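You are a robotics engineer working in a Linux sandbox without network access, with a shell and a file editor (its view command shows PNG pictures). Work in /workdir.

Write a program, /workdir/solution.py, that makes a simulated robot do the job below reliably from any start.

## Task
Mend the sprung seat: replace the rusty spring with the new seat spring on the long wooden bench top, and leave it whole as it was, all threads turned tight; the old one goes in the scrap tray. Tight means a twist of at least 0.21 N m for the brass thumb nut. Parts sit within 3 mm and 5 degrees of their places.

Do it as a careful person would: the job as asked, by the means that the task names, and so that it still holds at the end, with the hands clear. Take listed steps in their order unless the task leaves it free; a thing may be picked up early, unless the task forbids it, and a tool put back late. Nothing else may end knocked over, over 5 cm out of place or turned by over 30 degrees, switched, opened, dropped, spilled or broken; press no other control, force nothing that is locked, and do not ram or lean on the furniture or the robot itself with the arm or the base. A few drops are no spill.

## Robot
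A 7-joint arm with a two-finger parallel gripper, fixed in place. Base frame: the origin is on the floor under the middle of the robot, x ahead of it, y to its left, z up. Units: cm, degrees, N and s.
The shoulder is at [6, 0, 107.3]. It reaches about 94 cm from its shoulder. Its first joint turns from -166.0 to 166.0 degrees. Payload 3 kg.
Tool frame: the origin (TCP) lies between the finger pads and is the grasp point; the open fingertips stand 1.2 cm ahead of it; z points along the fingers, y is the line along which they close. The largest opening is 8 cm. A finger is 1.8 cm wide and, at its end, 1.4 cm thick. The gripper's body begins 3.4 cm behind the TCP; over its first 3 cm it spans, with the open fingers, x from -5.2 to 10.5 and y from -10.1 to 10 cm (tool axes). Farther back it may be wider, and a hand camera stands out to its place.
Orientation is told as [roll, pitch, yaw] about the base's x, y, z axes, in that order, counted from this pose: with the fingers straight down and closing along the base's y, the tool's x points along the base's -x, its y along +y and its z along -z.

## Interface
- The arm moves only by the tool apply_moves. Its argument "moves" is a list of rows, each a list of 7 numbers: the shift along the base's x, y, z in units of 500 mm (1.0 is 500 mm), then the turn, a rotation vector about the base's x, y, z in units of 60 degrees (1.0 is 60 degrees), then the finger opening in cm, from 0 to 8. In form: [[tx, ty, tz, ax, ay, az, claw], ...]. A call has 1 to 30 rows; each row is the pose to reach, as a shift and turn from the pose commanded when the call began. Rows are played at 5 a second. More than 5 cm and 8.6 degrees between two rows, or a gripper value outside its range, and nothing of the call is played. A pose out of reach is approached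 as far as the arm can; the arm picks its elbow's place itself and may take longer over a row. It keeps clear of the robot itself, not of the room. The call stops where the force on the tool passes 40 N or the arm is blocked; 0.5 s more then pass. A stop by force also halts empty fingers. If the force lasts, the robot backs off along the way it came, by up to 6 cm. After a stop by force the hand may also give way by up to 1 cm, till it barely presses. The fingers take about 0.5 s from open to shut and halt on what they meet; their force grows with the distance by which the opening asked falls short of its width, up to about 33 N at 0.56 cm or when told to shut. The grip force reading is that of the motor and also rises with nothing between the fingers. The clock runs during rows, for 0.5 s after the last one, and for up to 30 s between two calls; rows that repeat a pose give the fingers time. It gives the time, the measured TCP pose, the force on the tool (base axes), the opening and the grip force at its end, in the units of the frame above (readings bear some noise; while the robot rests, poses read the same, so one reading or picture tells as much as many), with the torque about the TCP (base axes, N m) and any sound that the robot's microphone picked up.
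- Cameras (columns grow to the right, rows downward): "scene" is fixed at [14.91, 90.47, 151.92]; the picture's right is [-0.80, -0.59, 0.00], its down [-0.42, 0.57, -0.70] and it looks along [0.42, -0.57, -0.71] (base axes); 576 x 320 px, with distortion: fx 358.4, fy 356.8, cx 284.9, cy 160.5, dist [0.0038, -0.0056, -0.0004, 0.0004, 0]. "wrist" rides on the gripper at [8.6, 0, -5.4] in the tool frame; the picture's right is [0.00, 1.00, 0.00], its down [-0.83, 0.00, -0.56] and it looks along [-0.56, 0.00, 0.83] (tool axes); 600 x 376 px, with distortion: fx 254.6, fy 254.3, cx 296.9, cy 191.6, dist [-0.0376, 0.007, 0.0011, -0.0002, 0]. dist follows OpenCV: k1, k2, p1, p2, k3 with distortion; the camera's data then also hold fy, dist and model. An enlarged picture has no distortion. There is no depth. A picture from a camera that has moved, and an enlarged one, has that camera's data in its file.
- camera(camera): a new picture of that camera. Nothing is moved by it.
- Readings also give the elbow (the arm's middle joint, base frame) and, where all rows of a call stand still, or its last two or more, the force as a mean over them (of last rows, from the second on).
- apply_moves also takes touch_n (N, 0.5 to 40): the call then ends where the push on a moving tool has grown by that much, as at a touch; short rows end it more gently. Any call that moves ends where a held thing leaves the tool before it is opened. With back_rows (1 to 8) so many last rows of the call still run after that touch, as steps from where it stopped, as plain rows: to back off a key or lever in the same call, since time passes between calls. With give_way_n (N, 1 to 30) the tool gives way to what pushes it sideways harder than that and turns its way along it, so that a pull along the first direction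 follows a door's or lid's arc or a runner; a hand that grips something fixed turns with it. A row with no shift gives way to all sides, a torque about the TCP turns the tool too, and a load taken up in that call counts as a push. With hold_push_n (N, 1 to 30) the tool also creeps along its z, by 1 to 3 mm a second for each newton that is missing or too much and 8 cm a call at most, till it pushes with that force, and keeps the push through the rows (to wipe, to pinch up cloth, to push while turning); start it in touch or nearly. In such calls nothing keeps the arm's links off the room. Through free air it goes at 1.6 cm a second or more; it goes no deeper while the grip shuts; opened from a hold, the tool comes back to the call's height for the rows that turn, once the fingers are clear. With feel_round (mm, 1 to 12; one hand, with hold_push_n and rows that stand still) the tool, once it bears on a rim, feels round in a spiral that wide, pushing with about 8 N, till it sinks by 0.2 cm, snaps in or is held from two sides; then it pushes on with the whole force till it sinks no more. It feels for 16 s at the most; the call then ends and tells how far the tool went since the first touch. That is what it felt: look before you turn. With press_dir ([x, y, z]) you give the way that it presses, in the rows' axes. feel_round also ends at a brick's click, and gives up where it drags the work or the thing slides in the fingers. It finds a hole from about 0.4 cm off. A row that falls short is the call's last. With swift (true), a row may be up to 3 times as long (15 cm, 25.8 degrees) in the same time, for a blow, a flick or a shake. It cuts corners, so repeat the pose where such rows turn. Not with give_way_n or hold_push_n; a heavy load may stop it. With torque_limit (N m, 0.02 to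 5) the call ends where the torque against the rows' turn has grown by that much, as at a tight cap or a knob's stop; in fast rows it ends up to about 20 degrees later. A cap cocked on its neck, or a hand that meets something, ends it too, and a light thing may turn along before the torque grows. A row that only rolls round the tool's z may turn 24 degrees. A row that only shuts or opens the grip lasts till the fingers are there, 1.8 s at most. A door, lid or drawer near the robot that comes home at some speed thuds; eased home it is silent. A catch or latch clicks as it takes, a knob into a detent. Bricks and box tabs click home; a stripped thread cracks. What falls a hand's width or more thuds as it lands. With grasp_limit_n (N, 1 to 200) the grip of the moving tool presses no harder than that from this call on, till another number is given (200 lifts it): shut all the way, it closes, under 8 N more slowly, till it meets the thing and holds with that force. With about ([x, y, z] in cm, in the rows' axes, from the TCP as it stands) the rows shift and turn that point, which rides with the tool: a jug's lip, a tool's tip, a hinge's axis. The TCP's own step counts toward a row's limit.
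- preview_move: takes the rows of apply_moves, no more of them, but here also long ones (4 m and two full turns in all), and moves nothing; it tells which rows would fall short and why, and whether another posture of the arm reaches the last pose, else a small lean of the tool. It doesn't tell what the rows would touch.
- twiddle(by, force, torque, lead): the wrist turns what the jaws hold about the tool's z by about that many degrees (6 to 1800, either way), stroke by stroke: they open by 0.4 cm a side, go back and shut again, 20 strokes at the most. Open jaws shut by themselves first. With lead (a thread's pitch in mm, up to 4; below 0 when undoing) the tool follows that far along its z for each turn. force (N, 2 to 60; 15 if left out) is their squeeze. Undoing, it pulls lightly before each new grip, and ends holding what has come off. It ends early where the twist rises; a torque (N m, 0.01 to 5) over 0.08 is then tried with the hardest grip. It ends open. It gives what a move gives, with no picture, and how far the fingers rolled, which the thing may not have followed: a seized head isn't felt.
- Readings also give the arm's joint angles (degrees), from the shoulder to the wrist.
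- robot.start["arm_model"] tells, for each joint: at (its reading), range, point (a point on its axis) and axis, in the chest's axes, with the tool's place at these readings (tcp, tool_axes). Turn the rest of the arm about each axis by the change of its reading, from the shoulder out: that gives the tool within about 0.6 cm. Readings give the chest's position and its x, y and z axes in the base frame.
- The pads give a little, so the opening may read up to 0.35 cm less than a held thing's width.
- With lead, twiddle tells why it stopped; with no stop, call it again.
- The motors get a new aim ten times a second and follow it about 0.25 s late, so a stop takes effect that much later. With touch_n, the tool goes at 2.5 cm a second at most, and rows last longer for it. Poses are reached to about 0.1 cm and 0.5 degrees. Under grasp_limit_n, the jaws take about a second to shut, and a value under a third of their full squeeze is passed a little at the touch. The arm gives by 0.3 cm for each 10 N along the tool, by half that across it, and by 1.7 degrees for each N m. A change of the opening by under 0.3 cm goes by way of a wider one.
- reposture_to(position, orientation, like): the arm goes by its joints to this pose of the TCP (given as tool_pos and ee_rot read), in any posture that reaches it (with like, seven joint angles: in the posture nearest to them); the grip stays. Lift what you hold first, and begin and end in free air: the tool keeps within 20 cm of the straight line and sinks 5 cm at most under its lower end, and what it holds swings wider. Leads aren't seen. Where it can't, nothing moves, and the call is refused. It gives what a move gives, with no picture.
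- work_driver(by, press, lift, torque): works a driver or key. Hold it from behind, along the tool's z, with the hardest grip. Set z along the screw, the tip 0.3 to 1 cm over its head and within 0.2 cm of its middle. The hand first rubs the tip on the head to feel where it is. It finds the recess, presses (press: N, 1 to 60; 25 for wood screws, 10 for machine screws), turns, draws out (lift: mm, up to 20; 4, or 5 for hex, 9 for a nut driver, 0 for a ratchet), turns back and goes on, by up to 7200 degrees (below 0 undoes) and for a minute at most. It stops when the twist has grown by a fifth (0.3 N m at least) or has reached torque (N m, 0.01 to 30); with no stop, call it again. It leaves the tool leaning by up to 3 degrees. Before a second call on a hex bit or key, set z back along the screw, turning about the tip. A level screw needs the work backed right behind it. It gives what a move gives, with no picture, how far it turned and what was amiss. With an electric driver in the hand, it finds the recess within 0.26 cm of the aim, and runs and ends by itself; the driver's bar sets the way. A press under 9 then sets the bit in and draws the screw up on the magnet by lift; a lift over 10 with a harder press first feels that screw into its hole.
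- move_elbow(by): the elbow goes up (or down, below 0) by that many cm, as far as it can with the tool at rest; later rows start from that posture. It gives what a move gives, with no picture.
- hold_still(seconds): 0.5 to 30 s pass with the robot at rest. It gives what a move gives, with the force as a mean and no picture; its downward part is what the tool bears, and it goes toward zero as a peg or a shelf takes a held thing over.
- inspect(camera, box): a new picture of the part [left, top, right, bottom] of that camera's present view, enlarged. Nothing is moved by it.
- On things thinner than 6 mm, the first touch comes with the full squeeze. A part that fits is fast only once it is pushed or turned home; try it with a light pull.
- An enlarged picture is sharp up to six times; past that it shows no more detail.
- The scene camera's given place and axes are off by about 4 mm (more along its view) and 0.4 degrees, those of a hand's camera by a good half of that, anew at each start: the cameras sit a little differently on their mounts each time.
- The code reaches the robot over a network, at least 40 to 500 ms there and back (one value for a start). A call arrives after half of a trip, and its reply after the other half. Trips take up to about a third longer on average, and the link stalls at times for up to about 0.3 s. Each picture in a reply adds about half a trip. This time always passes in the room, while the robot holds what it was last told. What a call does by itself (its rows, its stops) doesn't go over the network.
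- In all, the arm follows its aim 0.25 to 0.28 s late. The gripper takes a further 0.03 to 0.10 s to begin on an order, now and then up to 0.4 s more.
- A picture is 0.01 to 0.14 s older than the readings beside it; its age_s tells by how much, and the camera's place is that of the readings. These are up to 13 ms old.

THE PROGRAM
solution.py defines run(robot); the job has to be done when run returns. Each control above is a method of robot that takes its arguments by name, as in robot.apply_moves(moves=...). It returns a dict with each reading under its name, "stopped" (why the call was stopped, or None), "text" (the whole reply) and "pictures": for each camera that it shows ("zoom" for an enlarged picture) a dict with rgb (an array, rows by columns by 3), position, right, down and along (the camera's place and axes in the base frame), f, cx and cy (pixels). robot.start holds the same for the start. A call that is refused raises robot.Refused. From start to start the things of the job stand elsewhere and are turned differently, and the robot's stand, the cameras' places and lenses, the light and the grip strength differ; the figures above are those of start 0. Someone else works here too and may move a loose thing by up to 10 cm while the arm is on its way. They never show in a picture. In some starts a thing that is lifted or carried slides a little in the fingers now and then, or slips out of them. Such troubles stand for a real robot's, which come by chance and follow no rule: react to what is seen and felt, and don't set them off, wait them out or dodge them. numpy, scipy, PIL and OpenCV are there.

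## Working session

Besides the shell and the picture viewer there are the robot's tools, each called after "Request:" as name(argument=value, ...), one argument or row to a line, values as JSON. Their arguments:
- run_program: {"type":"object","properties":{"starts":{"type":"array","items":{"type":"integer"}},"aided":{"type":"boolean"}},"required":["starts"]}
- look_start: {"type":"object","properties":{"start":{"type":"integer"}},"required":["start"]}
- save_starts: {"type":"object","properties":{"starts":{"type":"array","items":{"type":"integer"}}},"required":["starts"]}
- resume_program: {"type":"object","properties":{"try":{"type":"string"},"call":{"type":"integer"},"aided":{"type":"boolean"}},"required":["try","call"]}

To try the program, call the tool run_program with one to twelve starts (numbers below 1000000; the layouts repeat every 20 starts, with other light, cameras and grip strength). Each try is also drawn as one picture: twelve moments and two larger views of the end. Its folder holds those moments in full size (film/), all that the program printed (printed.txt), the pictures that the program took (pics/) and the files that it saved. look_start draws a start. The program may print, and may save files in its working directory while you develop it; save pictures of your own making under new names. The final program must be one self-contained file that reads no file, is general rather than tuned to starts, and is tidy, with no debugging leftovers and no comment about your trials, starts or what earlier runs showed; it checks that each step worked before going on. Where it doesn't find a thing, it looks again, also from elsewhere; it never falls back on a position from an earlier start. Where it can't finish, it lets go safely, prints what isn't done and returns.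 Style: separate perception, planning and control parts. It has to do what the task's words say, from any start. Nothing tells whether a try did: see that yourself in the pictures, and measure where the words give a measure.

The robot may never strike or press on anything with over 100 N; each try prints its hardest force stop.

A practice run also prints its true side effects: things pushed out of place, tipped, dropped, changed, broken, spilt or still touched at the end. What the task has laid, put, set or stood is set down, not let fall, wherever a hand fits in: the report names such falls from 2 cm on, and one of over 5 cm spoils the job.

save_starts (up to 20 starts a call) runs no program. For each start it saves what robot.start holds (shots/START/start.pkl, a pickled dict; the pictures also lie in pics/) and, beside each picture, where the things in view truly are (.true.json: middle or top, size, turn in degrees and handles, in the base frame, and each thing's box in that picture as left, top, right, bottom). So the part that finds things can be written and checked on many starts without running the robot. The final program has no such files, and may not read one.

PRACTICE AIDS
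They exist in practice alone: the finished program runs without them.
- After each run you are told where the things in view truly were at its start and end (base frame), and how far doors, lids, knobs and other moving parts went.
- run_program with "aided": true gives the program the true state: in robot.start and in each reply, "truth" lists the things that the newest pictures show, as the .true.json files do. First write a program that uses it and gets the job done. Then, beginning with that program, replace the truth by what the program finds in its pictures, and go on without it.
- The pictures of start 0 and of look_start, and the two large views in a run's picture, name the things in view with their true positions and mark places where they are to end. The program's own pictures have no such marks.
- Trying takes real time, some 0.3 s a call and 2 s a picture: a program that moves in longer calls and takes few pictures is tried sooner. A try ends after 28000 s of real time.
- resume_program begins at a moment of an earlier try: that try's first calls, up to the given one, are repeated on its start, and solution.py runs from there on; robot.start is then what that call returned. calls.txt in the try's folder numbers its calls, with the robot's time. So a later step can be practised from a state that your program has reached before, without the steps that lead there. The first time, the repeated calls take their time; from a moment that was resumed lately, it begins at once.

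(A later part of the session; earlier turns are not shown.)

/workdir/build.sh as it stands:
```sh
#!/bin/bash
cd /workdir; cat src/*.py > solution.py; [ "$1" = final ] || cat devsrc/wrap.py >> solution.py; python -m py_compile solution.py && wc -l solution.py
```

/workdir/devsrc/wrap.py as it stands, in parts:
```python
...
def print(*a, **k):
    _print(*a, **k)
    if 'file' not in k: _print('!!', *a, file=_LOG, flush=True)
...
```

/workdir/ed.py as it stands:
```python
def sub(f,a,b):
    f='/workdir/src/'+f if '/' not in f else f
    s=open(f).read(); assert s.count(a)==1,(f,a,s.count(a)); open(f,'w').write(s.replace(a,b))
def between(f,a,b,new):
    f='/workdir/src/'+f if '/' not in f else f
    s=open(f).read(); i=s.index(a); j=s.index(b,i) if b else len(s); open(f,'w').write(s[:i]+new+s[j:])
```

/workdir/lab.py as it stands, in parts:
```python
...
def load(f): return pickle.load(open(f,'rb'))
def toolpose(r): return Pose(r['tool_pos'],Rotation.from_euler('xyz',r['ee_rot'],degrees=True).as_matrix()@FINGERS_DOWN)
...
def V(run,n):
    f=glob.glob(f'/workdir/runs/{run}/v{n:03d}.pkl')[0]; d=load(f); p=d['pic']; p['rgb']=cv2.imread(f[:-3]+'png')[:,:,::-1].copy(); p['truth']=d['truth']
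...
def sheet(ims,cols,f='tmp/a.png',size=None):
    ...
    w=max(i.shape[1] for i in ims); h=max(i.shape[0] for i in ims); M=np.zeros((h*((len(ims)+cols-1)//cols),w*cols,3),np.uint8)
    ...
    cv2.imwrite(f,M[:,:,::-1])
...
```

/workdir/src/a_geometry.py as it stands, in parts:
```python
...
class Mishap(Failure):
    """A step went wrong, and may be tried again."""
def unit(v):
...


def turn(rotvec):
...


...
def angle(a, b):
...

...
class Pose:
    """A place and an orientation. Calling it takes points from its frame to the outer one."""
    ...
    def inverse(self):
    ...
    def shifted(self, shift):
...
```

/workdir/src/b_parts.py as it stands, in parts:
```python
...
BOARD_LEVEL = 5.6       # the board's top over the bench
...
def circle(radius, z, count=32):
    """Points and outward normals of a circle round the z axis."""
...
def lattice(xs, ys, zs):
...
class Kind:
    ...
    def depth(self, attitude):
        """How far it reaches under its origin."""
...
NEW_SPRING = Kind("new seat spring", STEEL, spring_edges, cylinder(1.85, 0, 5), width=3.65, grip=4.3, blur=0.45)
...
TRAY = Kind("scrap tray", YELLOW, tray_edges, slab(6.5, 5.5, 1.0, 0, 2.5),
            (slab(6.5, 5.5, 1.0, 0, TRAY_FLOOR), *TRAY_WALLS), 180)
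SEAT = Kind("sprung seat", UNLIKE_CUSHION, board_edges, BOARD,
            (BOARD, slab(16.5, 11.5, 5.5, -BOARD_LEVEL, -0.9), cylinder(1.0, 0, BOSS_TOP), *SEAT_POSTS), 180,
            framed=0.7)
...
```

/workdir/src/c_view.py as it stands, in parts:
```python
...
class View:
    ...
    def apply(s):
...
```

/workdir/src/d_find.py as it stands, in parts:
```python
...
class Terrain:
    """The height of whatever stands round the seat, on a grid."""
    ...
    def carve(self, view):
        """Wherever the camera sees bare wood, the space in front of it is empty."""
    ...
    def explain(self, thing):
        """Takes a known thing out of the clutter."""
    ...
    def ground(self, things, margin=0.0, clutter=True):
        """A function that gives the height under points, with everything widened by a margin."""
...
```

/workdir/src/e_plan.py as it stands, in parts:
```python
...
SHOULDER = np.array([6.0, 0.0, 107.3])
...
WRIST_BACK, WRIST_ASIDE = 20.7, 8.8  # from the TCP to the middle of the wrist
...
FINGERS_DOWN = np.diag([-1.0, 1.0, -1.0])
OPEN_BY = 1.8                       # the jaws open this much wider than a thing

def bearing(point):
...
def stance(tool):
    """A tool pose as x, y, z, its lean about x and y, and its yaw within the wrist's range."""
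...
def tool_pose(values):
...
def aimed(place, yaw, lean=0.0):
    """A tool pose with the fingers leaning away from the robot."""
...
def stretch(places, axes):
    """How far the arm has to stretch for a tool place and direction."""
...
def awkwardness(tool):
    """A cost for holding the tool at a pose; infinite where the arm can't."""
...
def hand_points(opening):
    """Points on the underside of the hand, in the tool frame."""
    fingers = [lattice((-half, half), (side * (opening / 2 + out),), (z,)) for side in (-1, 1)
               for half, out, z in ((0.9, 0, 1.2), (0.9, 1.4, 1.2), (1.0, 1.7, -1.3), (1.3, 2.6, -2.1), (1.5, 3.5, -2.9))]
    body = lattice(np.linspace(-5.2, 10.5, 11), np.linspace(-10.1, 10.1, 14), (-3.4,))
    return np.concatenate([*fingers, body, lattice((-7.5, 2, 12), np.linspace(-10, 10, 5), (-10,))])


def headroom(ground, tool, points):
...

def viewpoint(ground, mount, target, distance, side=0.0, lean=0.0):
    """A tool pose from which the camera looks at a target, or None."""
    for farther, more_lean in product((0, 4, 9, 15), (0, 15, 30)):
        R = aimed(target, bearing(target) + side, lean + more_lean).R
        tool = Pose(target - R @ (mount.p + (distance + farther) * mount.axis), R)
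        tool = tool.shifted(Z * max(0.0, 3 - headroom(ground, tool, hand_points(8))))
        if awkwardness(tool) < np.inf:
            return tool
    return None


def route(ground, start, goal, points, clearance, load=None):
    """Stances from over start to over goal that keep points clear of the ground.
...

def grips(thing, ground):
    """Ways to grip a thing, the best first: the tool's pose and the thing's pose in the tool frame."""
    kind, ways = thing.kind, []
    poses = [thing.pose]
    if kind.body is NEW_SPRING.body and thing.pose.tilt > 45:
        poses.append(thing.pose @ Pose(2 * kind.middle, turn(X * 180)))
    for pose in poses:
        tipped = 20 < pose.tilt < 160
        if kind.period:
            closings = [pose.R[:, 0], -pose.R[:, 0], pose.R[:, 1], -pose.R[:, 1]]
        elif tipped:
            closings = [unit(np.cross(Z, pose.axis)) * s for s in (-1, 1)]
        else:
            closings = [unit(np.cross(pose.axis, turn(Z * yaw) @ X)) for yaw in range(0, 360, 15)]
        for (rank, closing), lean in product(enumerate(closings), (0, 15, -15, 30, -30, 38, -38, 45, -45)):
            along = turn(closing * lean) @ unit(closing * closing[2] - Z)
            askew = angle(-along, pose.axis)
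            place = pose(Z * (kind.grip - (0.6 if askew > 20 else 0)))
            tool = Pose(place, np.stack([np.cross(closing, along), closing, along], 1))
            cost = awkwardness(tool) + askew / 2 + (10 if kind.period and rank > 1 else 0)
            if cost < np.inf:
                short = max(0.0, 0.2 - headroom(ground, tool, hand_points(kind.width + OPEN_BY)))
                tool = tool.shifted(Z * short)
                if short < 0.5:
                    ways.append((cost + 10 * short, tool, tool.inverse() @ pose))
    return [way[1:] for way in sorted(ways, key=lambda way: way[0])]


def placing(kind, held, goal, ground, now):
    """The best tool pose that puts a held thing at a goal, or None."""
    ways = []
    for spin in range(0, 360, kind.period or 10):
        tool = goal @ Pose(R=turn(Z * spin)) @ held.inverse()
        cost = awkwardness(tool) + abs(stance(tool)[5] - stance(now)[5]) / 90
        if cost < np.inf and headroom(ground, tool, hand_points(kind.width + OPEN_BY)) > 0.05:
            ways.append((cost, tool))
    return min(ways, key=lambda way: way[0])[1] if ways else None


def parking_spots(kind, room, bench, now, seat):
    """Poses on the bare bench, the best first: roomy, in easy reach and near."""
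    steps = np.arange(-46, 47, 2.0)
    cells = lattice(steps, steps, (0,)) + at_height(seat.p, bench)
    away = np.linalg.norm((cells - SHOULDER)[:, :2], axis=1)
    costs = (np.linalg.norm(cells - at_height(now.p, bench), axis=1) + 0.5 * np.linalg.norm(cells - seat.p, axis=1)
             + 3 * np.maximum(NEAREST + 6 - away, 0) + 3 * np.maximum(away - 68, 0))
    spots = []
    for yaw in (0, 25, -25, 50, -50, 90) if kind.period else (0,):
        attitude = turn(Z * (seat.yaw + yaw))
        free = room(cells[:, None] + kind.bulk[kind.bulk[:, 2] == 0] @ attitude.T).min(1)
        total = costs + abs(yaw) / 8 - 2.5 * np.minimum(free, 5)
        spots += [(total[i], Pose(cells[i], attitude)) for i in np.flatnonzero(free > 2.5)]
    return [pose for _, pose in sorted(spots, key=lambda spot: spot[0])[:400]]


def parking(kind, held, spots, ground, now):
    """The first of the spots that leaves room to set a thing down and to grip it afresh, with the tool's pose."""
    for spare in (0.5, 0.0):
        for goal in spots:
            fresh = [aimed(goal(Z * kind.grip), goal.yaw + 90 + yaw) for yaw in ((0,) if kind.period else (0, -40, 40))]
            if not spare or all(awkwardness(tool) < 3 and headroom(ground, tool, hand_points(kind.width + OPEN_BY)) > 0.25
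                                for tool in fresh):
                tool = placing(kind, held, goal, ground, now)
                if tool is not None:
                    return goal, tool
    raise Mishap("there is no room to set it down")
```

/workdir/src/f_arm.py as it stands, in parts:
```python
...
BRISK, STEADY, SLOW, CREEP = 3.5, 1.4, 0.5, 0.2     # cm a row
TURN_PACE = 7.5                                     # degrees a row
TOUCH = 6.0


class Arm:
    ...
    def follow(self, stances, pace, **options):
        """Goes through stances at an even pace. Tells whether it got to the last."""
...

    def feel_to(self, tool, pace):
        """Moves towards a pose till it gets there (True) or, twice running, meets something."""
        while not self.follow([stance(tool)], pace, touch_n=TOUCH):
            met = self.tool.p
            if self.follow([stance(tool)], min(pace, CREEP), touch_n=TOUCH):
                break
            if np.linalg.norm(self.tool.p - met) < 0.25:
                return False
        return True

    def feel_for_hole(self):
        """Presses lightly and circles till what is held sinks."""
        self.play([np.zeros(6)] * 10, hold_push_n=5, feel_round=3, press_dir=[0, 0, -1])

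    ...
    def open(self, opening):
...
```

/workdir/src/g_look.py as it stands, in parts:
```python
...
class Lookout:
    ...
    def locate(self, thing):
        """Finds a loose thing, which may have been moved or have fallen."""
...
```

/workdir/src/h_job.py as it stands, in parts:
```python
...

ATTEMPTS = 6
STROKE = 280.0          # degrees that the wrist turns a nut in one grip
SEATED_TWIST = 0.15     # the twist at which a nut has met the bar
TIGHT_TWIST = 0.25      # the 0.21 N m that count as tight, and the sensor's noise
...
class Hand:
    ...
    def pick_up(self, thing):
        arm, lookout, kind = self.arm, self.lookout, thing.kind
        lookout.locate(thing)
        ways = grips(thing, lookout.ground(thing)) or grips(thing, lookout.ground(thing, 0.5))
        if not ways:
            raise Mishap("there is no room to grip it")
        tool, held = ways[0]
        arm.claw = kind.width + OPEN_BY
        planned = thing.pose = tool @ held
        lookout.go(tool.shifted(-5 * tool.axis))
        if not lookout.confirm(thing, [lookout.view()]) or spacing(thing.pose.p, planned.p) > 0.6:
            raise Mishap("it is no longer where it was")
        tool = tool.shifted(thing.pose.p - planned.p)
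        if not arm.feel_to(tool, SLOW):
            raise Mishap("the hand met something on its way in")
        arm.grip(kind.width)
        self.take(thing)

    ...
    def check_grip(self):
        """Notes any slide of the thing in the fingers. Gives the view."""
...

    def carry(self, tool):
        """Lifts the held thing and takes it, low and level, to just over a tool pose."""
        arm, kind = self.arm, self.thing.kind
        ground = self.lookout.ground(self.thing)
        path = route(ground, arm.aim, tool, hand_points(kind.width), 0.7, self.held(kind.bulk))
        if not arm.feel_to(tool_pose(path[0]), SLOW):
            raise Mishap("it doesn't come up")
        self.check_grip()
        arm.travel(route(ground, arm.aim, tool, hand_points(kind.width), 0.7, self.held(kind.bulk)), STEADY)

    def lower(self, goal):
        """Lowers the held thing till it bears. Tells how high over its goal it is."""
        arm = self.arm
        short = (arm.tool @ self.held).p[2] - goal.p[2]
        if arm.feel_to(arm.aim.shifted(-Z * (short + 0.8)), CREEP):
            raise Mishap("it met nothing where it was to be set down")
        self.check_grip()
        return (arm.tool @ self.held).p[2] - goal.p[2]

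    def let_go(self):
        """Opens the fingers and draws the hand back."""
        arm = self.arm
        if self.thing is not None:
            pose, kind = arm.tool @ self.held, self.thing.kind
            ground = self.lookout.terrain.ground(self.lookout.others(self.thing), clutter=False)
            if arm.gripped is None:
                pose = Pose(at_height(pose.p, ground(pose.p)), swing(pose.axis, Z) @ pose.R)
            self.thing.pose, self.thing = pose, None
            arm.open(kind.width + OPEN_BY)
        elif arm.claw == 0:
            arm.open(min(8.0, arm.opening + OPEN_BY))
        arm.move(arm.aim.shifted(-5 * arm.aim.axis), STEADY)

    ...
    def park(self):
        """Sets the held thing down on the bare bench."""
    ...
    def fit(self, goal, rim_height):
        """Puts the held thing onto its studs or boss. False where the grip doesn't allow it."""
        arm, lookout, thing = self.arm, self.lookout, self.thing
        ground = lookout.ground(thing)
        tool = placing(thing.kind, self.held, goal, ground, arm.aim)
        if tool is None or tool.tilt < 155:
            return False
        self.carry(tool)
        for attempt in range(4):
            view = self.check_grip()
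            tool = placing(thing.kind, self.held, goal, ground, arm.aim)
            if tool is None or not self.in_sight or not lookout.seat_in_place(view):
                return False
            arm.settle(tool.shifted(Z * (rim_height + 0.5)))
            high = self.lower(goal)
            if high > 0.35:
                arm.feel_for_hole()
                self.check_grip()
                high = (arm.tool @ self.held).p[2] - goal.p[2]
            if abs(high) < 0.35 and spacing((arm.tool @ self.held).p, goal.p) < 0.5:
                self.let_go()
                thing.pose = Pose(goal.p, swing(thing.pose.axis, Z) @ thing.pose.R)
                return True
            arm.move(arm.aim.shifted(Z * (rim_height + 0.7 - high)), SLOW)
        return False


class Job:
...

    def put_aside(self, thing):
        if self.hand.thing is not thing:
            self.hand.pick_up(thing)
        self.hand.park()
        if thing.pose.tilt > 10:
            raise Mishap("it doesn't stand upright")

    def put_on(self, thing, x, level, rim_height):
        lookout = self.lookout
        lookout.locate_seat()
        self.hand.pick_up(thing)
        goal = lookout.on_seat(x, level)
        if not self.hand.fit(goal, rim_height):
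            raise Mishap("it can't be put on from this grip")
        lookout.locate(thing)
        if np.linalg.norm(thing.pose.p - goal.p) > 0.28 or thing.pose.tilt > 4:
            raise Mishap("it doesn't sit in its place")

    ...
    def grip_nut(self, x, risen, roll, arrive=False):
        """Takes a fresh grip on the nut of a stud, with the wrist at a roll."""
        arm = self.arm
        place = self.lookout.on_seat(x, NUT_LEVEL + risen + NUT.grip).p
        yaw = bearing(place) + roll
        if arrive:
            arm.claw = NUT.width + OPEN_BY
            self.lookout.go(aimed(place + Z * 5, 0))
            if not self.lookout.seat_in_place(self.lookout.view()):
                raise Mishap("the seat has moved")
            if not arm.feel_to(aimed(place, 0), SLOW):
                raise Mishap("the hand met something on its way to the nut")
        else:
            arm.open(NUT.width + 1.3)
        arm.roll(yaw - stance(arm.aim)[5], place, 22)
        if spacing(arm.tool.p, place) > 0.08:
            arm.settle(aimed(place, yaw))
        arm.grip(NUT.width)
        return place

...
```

```bash
cd /workdir; cat >> lab.py <<'E'
def terrain(run,last,ns=range(2,10)):
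    vl=V(run,last); seat=vl.things[0]; T=Terrain(seat.pose.p,seat.pose.p[2]-BOARD_LEVEL)
    for n in ns:
        v=V(run,n); v.camera=v.tool@vl.camera.__class__(*load(f'/workdir/runs/{run}/v{last:03d}.pkl')['mount']); T.carve(v)
    for t in V(run,12).things:
        if t.kind in(SEAT,NEW_SPRING,TRAY): T.explain(t)
    return T,vl.things
def tmap(T,things,margin=0):
    h=T.ground(things,margin)(T.cells)-T.bench
    im=cv2.applyColorMap(np.clip(h*12,0,255).astype(np.uint8),cv2.COLORMAP_TURBO)[:,:,::-1].copy(); im[(h<=0)&(T.clutter>0)]=90; im[(h<=0)&(T.clutter<=0)]=255
    return cv2.resize(im[::-1,::-1],None,fx=2,fy=2,interpolation=0)
E
cat > t18.py <<'E'
from lab import *
ims=[]
for r in ('017_start10','017_start17','017_start0'):
    T,things=terrain(r,44); sp=[t for t in things if t.kind is NEW_SPRING][0]; ims.append(tmap(T,things))
    g=T.ground([t for t in things if t is not sp],1.0)
    for lean in (0,15,22,30,38,45,55):
        row=[]
        for roll in (0,180):
            tool=aimed(sp.pose(Z*3.7),bearing(sp.pose.p)+roll,lean); row.append((round(float(stretch(tool.p,tool.axis)),1),round(headroom(g,tool,hand_points(5.4)),1)))
        print(r,lean,row)
sheet(ims,3)
E
python t18.py
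```

```text
017_start10 0 [(75.8, 1.5), (75.8, 1.5)]
017_start10 15 [(71.2, -1.3), (71.2, 0.0)]
017_start10 22 [(69.5, -2.7), (69.5, -0.7)]
017_start10 30 [(68.0, -4.2), (68.0, -1.6)]
017_start10 38 [(67.0, -5.7), (67.0, -2.4)]
017_start10 45 [(66.6, -6.9), (66.6, -3.2)]
017_start10 55 [(66.9, -8.6), (66.9, -4.2)]
017_start17 0 [(79.5, 1.5), (79.5, 1.5)]
017_start17 15 [(74.8, -6.3), (74.8, 0.0)]
017_start17 22 [(73.1, -7.7), (73.1, -0.7)]
017_start17 30 [(71.6, -9.2), (71.6, -2.0)]
017_start17 38 [(70.6, -5.7), (70.6, -3.6)]
017_start17 45 [(70.2, -6.9), (70.2, -5.1)]
017_start17 55 [(70.3, -8.6), (70.3, -7.3)]
017_start0 0 [(70.6, 1.5), (70.6, 1.5)]
017_start0 15 [(66.1, 1.8), (66.1, 1.8)]
017_start0 22 [(64.5, 1.9), (64.5, 1.9)]
017_start0 30 [(63.0, 0.9), (63.0, 1.1)]
017_start0 38 [(62.1, -0.6), (62.1, 1.3)]
017_start0 45 [(61.8, -1.8), (61.8, 1.5)]
017_start0 55 [(62.1, -3.5), (62.1, 0.9)]
```

View /workdir/tmp/a.png

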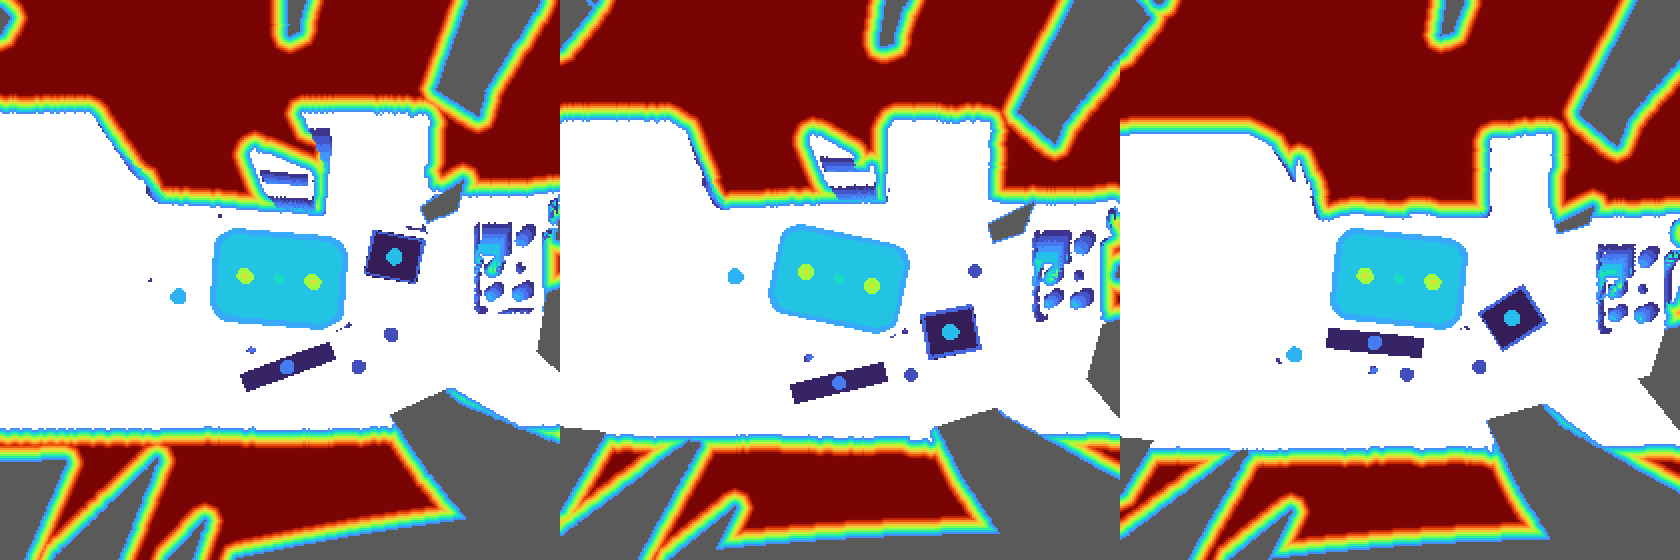

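```bash
cd /workdir; cat > solution.py <<'E'
import numpy as np, cv2, pickle
from scipy.spatial.transform import Rotation
def run(robot):
    r=robot.start; sc=r['pictures']['scene']
    def shot(name):
        p=np.array(r['tool_pos'])+[0,0,7]-np.array(sc['position']); z=p@sc['along']; u=sc['cx']+sc['f']*(p@sc['right'])/z; v=sc['cy']+sc['f']*(p@sc['down'])/z
        k=robot.inspect(camera='scene',box=[int(max(0,u-95)),int(max(0,v-75)),int(min(575,u+95)),int(min(319,v+75))])['pictures']['zoom']
        pickle.dump((k,r['tool_pos'],r['ee_rot']),open(name+'.pkl','wb'))
    for i,(pos,rot) in enumerate([([42,45,104],[0,0,0]),([42,45,104],[0,0,-60]),([42,45,104],[0,0,60]),([42,50,112],[70,0,0]),([42,50,112],[60,0,30]),([42,45,104],[0,0,120])]):
        try: r=robot.reposture_to(position=pos,orientation=rot)
        except robot.Refused as e: print(e); continue
        shot(f'h{i}')
    for p,lean in (([65.1,65.1,78.7],30),([65.1,65.1,78.7],35),([65.1,65.1,78.7],40),([53.1,69.8,78.7],10),([53.1,69.8,78.7],15)):
        b=np.degrees(np.arctan2(p[1],p[0]-6))
        for roll in (0,180):
            R=Rotation.from_rotvec(Rotation.from_euler('z',b,degrees=True).apply([0,-lean,0]),degrees=True)*Rotation.from_euler('z',b+roll,degrees=True)
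            R0=Rotation.from_euler('xyz',r['ee_rot'],degrees=True)
            row=[*((np.array(p)-r['tool_pos'])/50),*((R*R0.inv()).as_rotvec(degrees=True)/60),8]
            print(p,lean,roll,robot.preview_move(moves=[[float(a) for a in row]])['text'][:330])
E
```

```text
(no output)
```

Request:
run_program(
  starts=[17],
  aided=true,
)

```text
start 17: the program ran to its end; ended at 22 s after 22 calls; force stops 0; side effects: none; picture: runs/018_start17/film.png
truly, at the start (base frame, cm): sprung seat middle [64.3, 39.1, 80.4], turned -102.0 degrees; seat spring middle [66.1, 47.4, 82.1], turned -102.0 degrees; seat spring middle [65.1, 65.1, 76.5], turned -145.0 degrees; seat spring middle [62.6, 30.8, 82.1], turned -102.0 degrees; mounting bar middle [64.3, 39.1, 86.2], turned -102.0 degrees; brass thumb nut middle [66.1, 47.4, 86.0], turned -102.0 degrees; brass thumb nut middle [62.6, 30.8, 86.0], turned -102.0 degrees; rusty spring middle [64.3, 39.1, 82.1], turned -102.0 degrees; scrap tray top [51.0, 11.1, 74.4], turned -79.0 degrees; large bobbin middle [57.7, -13.5, 76.1], turned -90.0 degrees; bobbin case middle [57.7, -20.3, 76.2], turned -90.0 degrees; tension nut middle [63.5, -13.5, 75.6], turned -90.0 degrees; parts block middle [64.7, -16.8, 74.8], turned -90.0 degrees; bay cover plate middle [70.9, -14.3, 75.5], turned -90.0 degrees; reel collar middle [71.3, -21.0, 75.4], turned -90.0 degrees; scrap tray middle [51.0, 11.1, 75.2], turned -79.0 degrees
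truly, at the end (base frame, cm): sprung seat middle [64.3, 39.1, 80.4], turned -102.0 degrees; seat spring middle [66.1, 47.4, 82.1], turned -102.0 degrees; seat spring middle [65.1, 65.1, 76.5], turned -145.0 degrees; mounting bar middle [64.3, 39.1, 86.2], turned -102.0 degrees; brass thumb nut middle [66.1, 47.4, 86.0], turned -102.0 degrees; rusty spring middle [64.3, 39.1, 82.1], turned -102.0 degrees; tension spring middle [44.7, 46.5, 74.9], turned -103.0 degrees
[65.1, 65.1, 78.7] 30 0 every row is in reach
[65.1, 65.1, 78.7] 30 180 every row is in reach
[65.1, 65.1, 78.7] 35 0 every row is in reach
[65.1, 65.1, 78.7] 35 180 every row is in reach
[65.1, 65.1, 78.7] 40 0 every row is in reach
[65.1, 65.1, 78.7] 40 180 every row is in reach
[53.1, 69.8, 78.7] 10 0 would fall short: row 1 (row 1: the arm is stretched; short by 0.9 cm and 2.0 degrees; no clear posture reaches the last pose from here)
[53.1, 69.8, 78.7] 10 180 would fall short: row 1 (row 1: the arm is stretched; short by 0.9 cm and 2.0 degrees; no clear posture reaches the last pose from here; it does with the tool turned by [25.0, -17.0, 0.0] degrees about the base axes)
[53.1, 69.8, 78.7] 15 0 every row is in reach
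[53.1, 69.8, 78.7] 15 180 every row is in reach
```

```bash
cd /workdir; cat > t19.py <<'E'
from lab import *
ims=[]
for f in sorted(glob.glob('runs/018_start17/h*.pkl')):
    k,p,e=load(f); tool=toolpose(dict(tool_pos=p,ee_rot=e)); im=k['rgb'].copy(); im=(255*(im/255.)**.7).astype(np.uint8)
    def pr(P):
        v=(tool(P)-k['position'])@np.stack([k['right'],k['down'],k['along']],1); return np.stack([k['cx']+k['f']*v[:,0]/v[:,2],k['cy']+k['f']*v[:,1]/v[:,2]],1).round().astype(np.int32)
    cv2.polylines(im,[pr(np.array([[-5.2,-10.1,-3.4],[10.5,-10.1,-3.4],[10.5,10.1,-3.4],[-5.2,10.1,-3.4]]))],True,(255,0,0),1)
    cv2.polylines(im,[pr(np.array([[-3.2,-10.1,-3.4],[3.2,-10.1,-3.4],[3.2,10.1,-3.4],[-3.2,10.1,-3.4]]))],True,(0,255,0),1)
    for q in pr(np.array([[0,0,0],[8.6,0,-5.4]])): cv2.circle(im,tuple(map(int,q)),3,(0,255,255),-1)
    ims.append(im); print(f,im.shape,e)
sheet(ims,3,size=(640,520))
E
python t19.py; python - <<'E'
import pickle,json
d=pickle.load(open(sorted(__import__('glob').glob('/workdir/shots/*/start.pkl'))[0],'rb')); print(d['arm_model'])
E
```

```text
runs/018_start17/h0.pkl (320, 576, 3) [-0.2, -0.1, -0.1]
runs/018_start17/h1.pkl (320, 576, 3) [-0.1, 0.1, -60.0]
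runs/018_start17/h2.pkl (320, 576, 3) [0.1, -0.2, 60.0]
runs/018_start17/h3.pkl (320, 576, 3) [70.1, 0.2, -0.1]
runs/018_start17/h4.pkl (320, 576, 3) [60.0, -0.2, 29.9]
runs/018_start17/h5.pkl (320, 576, 3) [0.2, 0.0, 120.2]
{'at': [78.01, -7.75, 0.88, 129.08, 0.13, 58.66, 78.79], 'range': [[-164.0, 164.0], [-99.0, 99.0], [-164.0, 164.0], [6.0, 174.0], [-164.0, 164.0], [-33.0, 179.0], [-209.0, 119.0]], 'point': [[6.0, 0.0, 0.0], [6.0, 0.0, 0.0], [5.12, -4.17, 31.31], [6.69, 3.86, 32.42], [13.87, 40.24, 19.5], [13.87, 40.24, 19.5], [15.57, 48.88, 8.8]], 'axis': [[0.0, 0.0, 1.0], [-0.9782, 0.2077, 0.0], [-0.028, -0.1319, 0.9909], [-0.9812, 0.1928, -0.0021], [0.1657, 0.8379, -0.5201], [-0.981, 0.194, -0.0001], [0.0001, 0.0, -1.0]], 'slides': [False, False, False, False, False, False, False], 'tcp': [15.57, 48.87, -1.2], 'tool_axes': [[-1.0, -0.0005, -0.0001], [-0.0005, 1.0, 0.0], [0.0001, 0.0, -1.0]]}
```

View /workdir/tmp/a.png

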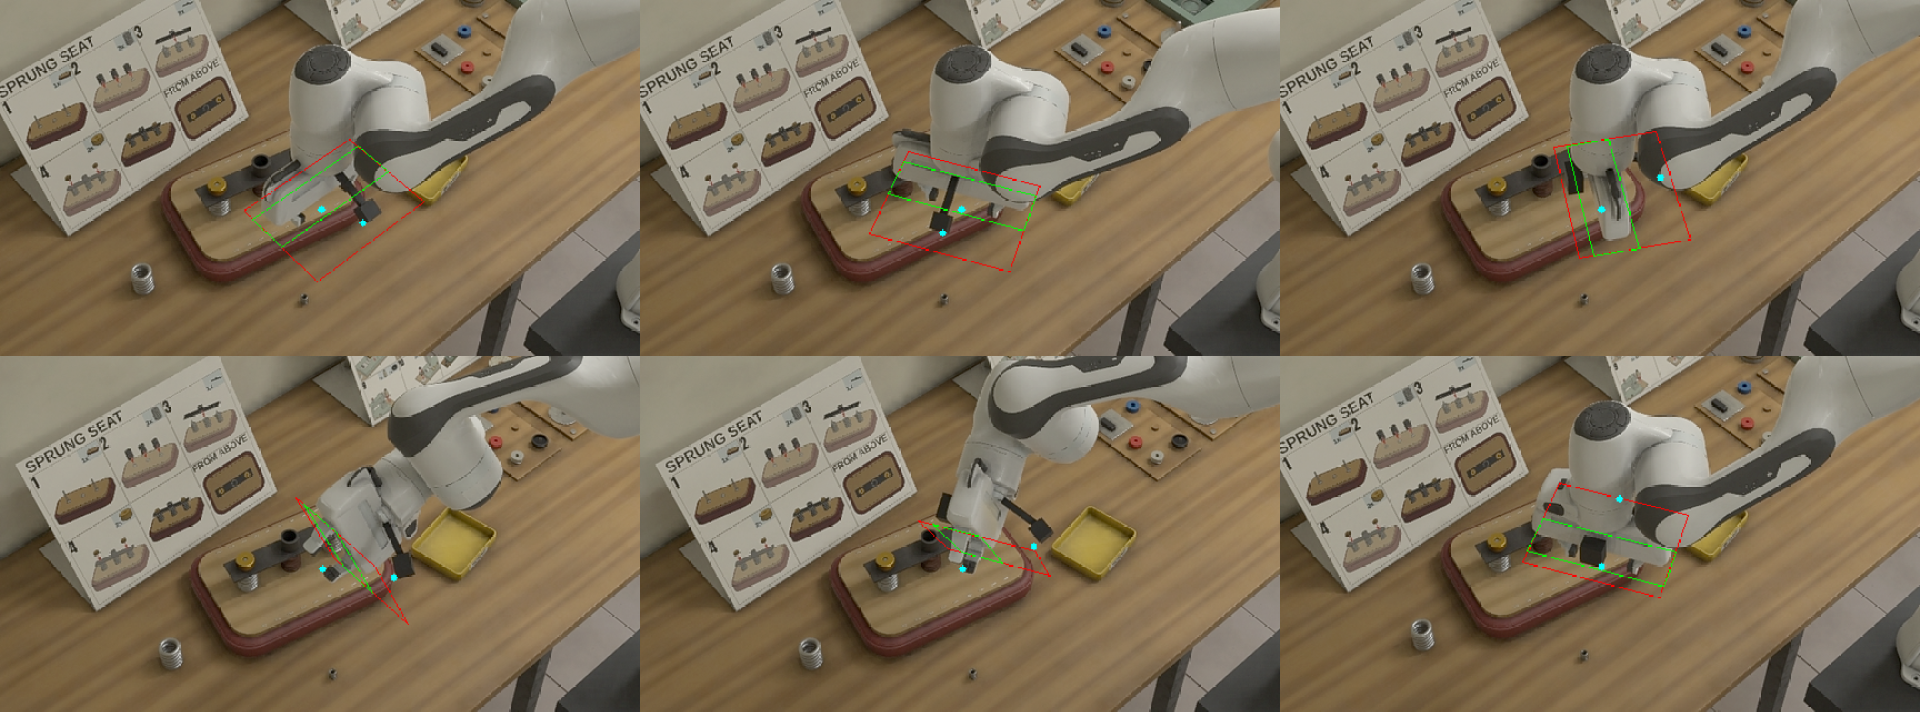

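```bash
cd /workdir; python - <<'E'
from ed import *
between('e_plan.py',"    body = lattice(np.linspace(-5.2, 10.5, 11)","def viewpoint(",'''    body = [lattice((-half, 0, half), np.linspace(-10.2, 10.2, 14), (z,)) for half, z in ((2.4, -3.4), (3.3, -6.4))]
    boxes = [lattice(xs, (-2.4, 0, 2.4), (z,))
             for xs, z in (((-5.2, -3.8), -3.9), ((5, 7, 9, 10.5), -4.2), ((-5.5, 12), -7))]
    return np.concatenate([*fingers, *body, *boxes, lattice((-4, 4), np.linspace(-10, 10, 7), (-10,))])


def headroom(ground, tool, opening):
    """How far the hand and the wrist stay over the ground."""
    inward = unit(np.cross(tool.axis, np.cross(SHOULDER - tool.p, tool.axis)))
    wrist = tool.p - WRIST_BACK * tool.axis + WRIST_ASIDE * inward + lattice((-6, -2, 2, 6), (-6, -2, 2, 6), (-7,))
    points = np.concatenate([tool(hand_points(opening)), wrist])
    return float(np.min(points[:, 2] - ground(points)))


''')
s=open('src/e_plan.py').read()
s=s.replace("headroom(ground, tool, hand_points(8))","headroom(ground, tool, 8)").replace("headroom(ground, tool, hand_points(kind.width + OPEN_BY))","headroom(ground, tool, kind.width + OPEN_BY)")
s=s.replace("kind.grip - (0.6 if askew > 20 else 0)","kind.grip - 0.6 * tipped").replace("(0, 15, -15, 30, -30, 38, -38, 45, -45)","(0, 10, -10, 18, -18, 25, -25, 32, -32, 38, -38, 45, -45)")
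open('src/e_plan.py','w').write(s)
E
cat > t18.py <<'E'
from lab import *
for r in ('017_start10','017_start17','017_start0','017_start12'):
    T,things=terrain(r,44); sp=[t for t in things if t.kind is NEW_SPRING][0]
    g=T.ground([t for t in things if t is not sp],1.0)
    t=time.time(); w=grips(sp,g); print(r,len(w),time.time()-t)
    for tool,held in w[:4]: print('  ',stance(tool),round(tool.tilt),held.p,round(float(stretch(tool.p,tool.axis)),1),round(headroom(g,tool,5.45),1), round(awkwardness(tool),1))
E
python t18.py
```

```text
017_start10 26 0.14521431922912598
   [ 53.03  69.69  78.38  12.73 -12.73  45.  ] 162 [1.33 0.   4.09] 70.4 0.3 8.9
   [ 53.03  69.69  78.38   9.   -15.59  30.  ] 162 [1.33 0.   4.09] 70.9 1.2 9.7
   [ 53.03  69.69  78.38  12.73 -12.73 225.  ] 162 [-1.33  0.    4.09] 70.4 1.2 12.9
   [ 53.03  69.69  78.38  12.5  -21.65  30.  ] 155 [1.82 0.   3.9 ] 69.4 0.8 9.4
017_start17 4 0.06483697891235352
   [ 65.01  64.96  78.67  19.   -32.91  30.  ] 142 [2.83 0.   3.62] 70.7 0.2 16.0
   [ 65.01  64.96  78.37  26.87 -26.87 225.  ] 142 [-2.65  0.    3.39] 70.4 0.8 19.6
   [ 65.01  64.96  78.67  19.   -32.91 210.  ] 142 [-2.83  0.    3.62] 70.7 0.2 20.0
   [ 65.01  64.96  78.43  31.82 -31.82 225.  ] 135 [-3.08  0.    3.08] 70.0 0.2 20.9
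017_start0 121 0.11815381050109863
   [48.69 66.32 78.19  0.    0.    0.  ] 180 [0.  0.  4.3] 70.6 1.1 2.1
   [48.69 66.32 78.19  0.    0.   15.  ] 180 [0.  0.  4.3] 70.6 1.1 2.5
   [ 48.69  66.32  78.19   0.     0.   -15.  ] 180 [0.  0.  4.3] 70.6 3.1 2.5
   [48.69 66.32 78.19  0.    0.   30.  ] 180 [0.  0.  4.3] 70.6 1.1 2.8
017_start12 51 0.07999277114868164
   [66.43 53.88 78.17  5.   -8.66 30.  ] 170 [0.75 0.   4.23] 69.5 1.6 4.1
   [66.43 53.88 78.17  7.07 -7.07 45.  ] 170 [0.75 0.   4.23] 69.5 1.0 4.3
   [66.43 53.88 78.17  2.59 -9.66 15.  ] 170 [0.75 0.   4.23] 69.8 1.3 4.4
   [66.43 53.88 78.17  8.66 -5.   60.  ] 170 [0.75 0.   4.23] 69.6 1.0 5.0
```

```bash
cd /workdir; python - <<'E'
from ed import *
between('e_plan.py',"def headroom(","def viewpoint(",'''def headroom(ground, tool, opening):
    """How far the hand and the wrist stay over the ground, at a pose and on the way in to it."""
    inward = unit(np.cross(tool.axis, np.cross(SHOULDER - tool.p, tool.axis)))
    wrist = tool.p - WRIST_BACK * tool.axis + WRIST_ASIDE * inward + lattice((-6, -2, 2, 6), (-6, -2, 2, 6), (-7,))
    points = np.concatenate([tool(hand_points(opening)), wrist])
    points = points - np.linspace(0, APPROACH, 5)[:, None, None] * tool.axis
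    return float(np.min(points[..., 2] - ground(points)))


''')
sub('e_plan.py',"OPEN_BY = 1.8 ","APPROACH = 5.0                      # the hand comes in and draws back this far along its fingers\nOPEN_BY = 1.8 ")
between('e_plan.py',"def grips(","def parking_spots(",'''def grips(thing, ground):
    """Ways to grip a thing, the best first: the tool's pose and the thing's pose in the tool frame."""
    kind, ways = thing.kind, []
    poses = [thing.pose]
    if kind.body is NEW_SPRING.body and thing.pose.tilt > 45:
        poses.append(thing.pose @ Pose(2 * kind.middle, turn(X * 180)))
    for pose in poses:
        tipped = 20 < pose.tilt < 160
        if kind.period:
            closings = [pose.R[:, 0], -pose.R[:, 0], pose.R[:, 1], -pose.R[:, 1]]
        elif tipped:
            closings = [unit(np.cross(Z, pose.axis)) * s for s in (-1, 1)]
        else:
            closings = [unit(np.cross(pose.axis, turn(Z * yaw) @ X)) for yaw in range(0, 360, 10)]
        for (rank, closing), lean, back in product(enumerate(closings), range(-48, 49, 6), (0, 0.3, 0.6)):
            along = turn(closing * lean) @ unit(closing * closing[2] - Z)
            place = pose(Z * (kind.grip - 0.6 * tipped)) - back * along
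            tool = Pose(place, np.stack([np.cross(closing, along), closing, along], 1))
            cost = awkwardness(tool) + angle(-along, pose.axis) / 2 + 10 * back + (10 if kind.period and rank > 1 else 0)
            if cost < np.inf:
                room = headroom(ground, tool, kind.width + OPEN_BY)
                if room > 0.2:
                    ways.append((cost - 6 * min(room, 0.3 * kind.grip), tool, tool.inverse() @ pose))
    return [way[1:] for way in sorted(ways, key=lambda way: way[0])]


def placing(kind, held, goal, ground, now, tip=0.0):
    """The best tool pose that puts a held thing at a goal, or None.

    The thing may be left tipped by up to tip degrees, where it will right itself.
    """
    ways = []
    for spin, tipped in product(range(0, 360, kind.period or 10), (0, tip / 2, -tip / 2, tip, -tip) if tip else (0,)):
        tool = goal @ Pose(R=turn(Z * spin)) @ held.inverse()
        tool = Pose(goal.p, turn(tool.R[:, 1] * tipped)) @ tool.shifted(-goal.p)
        tool = tool.shifted(Z * (kind.depth(tool.R @ held.R) - kind.depth(goal.R)))
        cost = awkwardness(tool) + abs(stance(tool)[5] - stance(now)[5]) / 90 + 3 * abs(tipped)
        if cost < np.inf and headroom(ground, tool, kind.width + OPEN_BY) > 0.05:
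            ways.append((cost, tool))
    return min(ways, key=lambda way: way[0])[1] if ways else None


''')
sub('e_plan.py',"tool = placing(kind, held, goal, ground, now)\n","tool = placing(kind, held, goal, ground, now, tip=0 if kind.period else 16)\n")
between('f_arm.py',"    def feel_to(","    def feel_for_hole(",'''    def feel_to(self, tool, pace, touch=TOUCH):
        """Moves towards a pose till it gets there (True) or, twice running, meets something."""
        while not self.follow([stance(tool)], pace, touch_n=touch):
            met = self.tool.p
            if self.follow([stance(tool)], min(pace, CREEP), touch_n=touch):
                break
            if np.linalg.norm(self.tool.p - met) < 0.25:
                return False
        return True

''')
sub('f_arm.py',"TOUCH = 6.0\n","BRUSH, TOUCH, TUG = 4.0, 6.0, 12.0                  # the forces at which moves stop\n")
between('h_job.py',"    def carry(self, tool):","    def lower(",'''    def way_to(self, tool, clearance):
        kind, ground = self.thing.kind, self.lookout.ground(self.thing)
        return route(ground, self.arm.aim, tool, hand_points(kind.width), clearance, self.held(kind.bulk))

    def carry(self, tool):
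        """Lifts the held thing and takes it, low and feeling its way, to just over a tool pose."""
        if not self.arm.feel_to(tool_pose(self.way_to(tool, CLEARANCE)[0]), SLOW, TUG):
            raise Mishap("it doesn't come up")
        for higher in (0, 1.5, 3, 5):
            self.check_grip()
            if self.arm.follow(self.way_to(tool, CLEARANCE + higher), STEADY, touch_n=BRUSH):
                return
        raise Mishap("it met something on the way")

''')
sub('h_job.py',"ATTEMPTS = 6\n","ATTEMPTS = 6\nCLEARANCE = 1.6         # under a carried thing, which may slide down in the fingers\n")
sub('h_job.py',"tool.shifted(-5 * tool.axis)","tool.shifted(-APPROACH * tool.axis)")
sub('h_job.py',"arm.aim.shifted(-5 * arm.aim.axis)","arm.aim.shifted(-APPROACH * arm.aim.axis)")
sub('h_job.py',"place + Z * 5, 0","place + Z * APPROACH, 0")
sub('h_job.py',"""        short = (arm.tool @ self.held).p[2] - goal.p[2]
        if arm.feel_to(arm.aim.shifted(-Z * (short + 0.8)), CREEP):""","""        if arm.feel_to(arm.aim.shifted(-Z * (self.height_over(goal) + 0.8)), CREEP):""")
sub('h_job.py',"""        self.check_grip()
        return (arm.tool @ self.held).p[2] - goal.p[2]
""","""        self.check_grip()
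        return self.height_over(goal)
""")
sub('h_job.py',"    def lower(self, goal):",'''    def height_over(self, goal):
        """How far the held thing's lowest point is over where it will be at its goal."""
        pose, kind = self.arm.tool @ self.held, self.thing.kind
        return pose.p[2] - kind.depth(pose.R) - goal.p[2] + kind.depth(goal.R)

    def lower(self, goal):''')
sub('h_job.py',"                high = (arm.tool @ self.held).p[2] - goal.p[2]\n","                high = self.height_over(goal)\n")
between('h_job.py',"    def put_aside(","    def put_on(",'''    def put_aside(self, thing):
        """Takes a thing off the seat, unless it lies on the bench already."""
        if self.hand.thing is not thing:
            self.lookout.locate(thing)
            if thing.pose.p[2] < self.lookout.terrain.bench + 0.3 and thing.pose.tilt < 10:
                return
            self.hand.pick_up(thing)
        self.hand.park()
        if thing.pose.tilt > 10:
            raise Mishap("it doesn't stand upright")

''')
E
./build.sh; python t18.py
```

```text
1519 solution.py
017_start10 106 0.7937562465667725
   [ 53.03  69.69  78.38  11.57 -13.79  40.  ] 162 [1.33 0.   4.09] 70.5 1.2 9.1
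   [ 53.03  69.69  78.38   9.   -15.59  30.  ] 162 [1.33 0.   4.09] 70.9 1.2 9.7
   [ 52.96  69.63  78.67  11.57 -13.79  40.  ] 162 [ 1.33 -0.    4.39] 70.4 1.5 8.8
   [ 52.95  69.65  78.67   9.   -15.59  30.  ] 162 [ 1.33 -0.    4.39] 70.7 1.5 9.5
017_start17 9 0.37038087844848633
   [ 65.01  64.96  78.37  27.58 -23.14 230.  ] 144 [-2.53  0.    3.48] 70.6 0.9 19.4
   [ 64.9   64.82  78.61  27.58 -23.14 230.  ] 144 [-2.53  0.    3.78] 70.4 1.0 18.9
   [ 64.86  64.87  78.61  18.   -31.18  30.  ] 144 [2.53 0.   3.78] 70.7 0.3 15.4
   [ 64.79  64.69  78.86  27.58 -23.14 230.  ] 144 [-2.53  0.    4.08] 70.2 1.2 18.5
017_start0 676 0.5202090740203857
   [ 48.69  66.32  78.19   0.     0.   -20.  ] 180 [0.  0.  4.3] 70.6 3.1 2.6
   [ 48.69  66.32  78.19   0.     0.   -30.  ] 180 [0.  0.  4.3] 70.6 3.1 2.8
   [ 48.69  66.32  78.19   0.     0.   -40.  ] 180 [0.  0.  4.3] 70.6 3.1 3.0
   [48.69 66.32 78.19  0.    0.   50.  ] 180 [0.  0.  4.3] 70.6 2.1 3.3
017_start12 261 0.567436695098877
   [66.43 53.88 78.17  3.   -5.2  30.  ] 174 [0.45 0.   4.28] 70.7 1.8 5.1
   [66.43 53.88 78.17  3.86 -4.6  40.  ] 174 [0.45 0.   4.28] 70.7 1.8 5.3
   [66.43 53.88 78.17  4.6  -3.86 50.  ] 174 [0.45 0.   4.28] 70.7 1.8 5.5
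   [66.43 53.88 78.17  2.05 -5.64 20.  ] 174 [0.45 0.   4.28] 70.8 1.2 5.2
```

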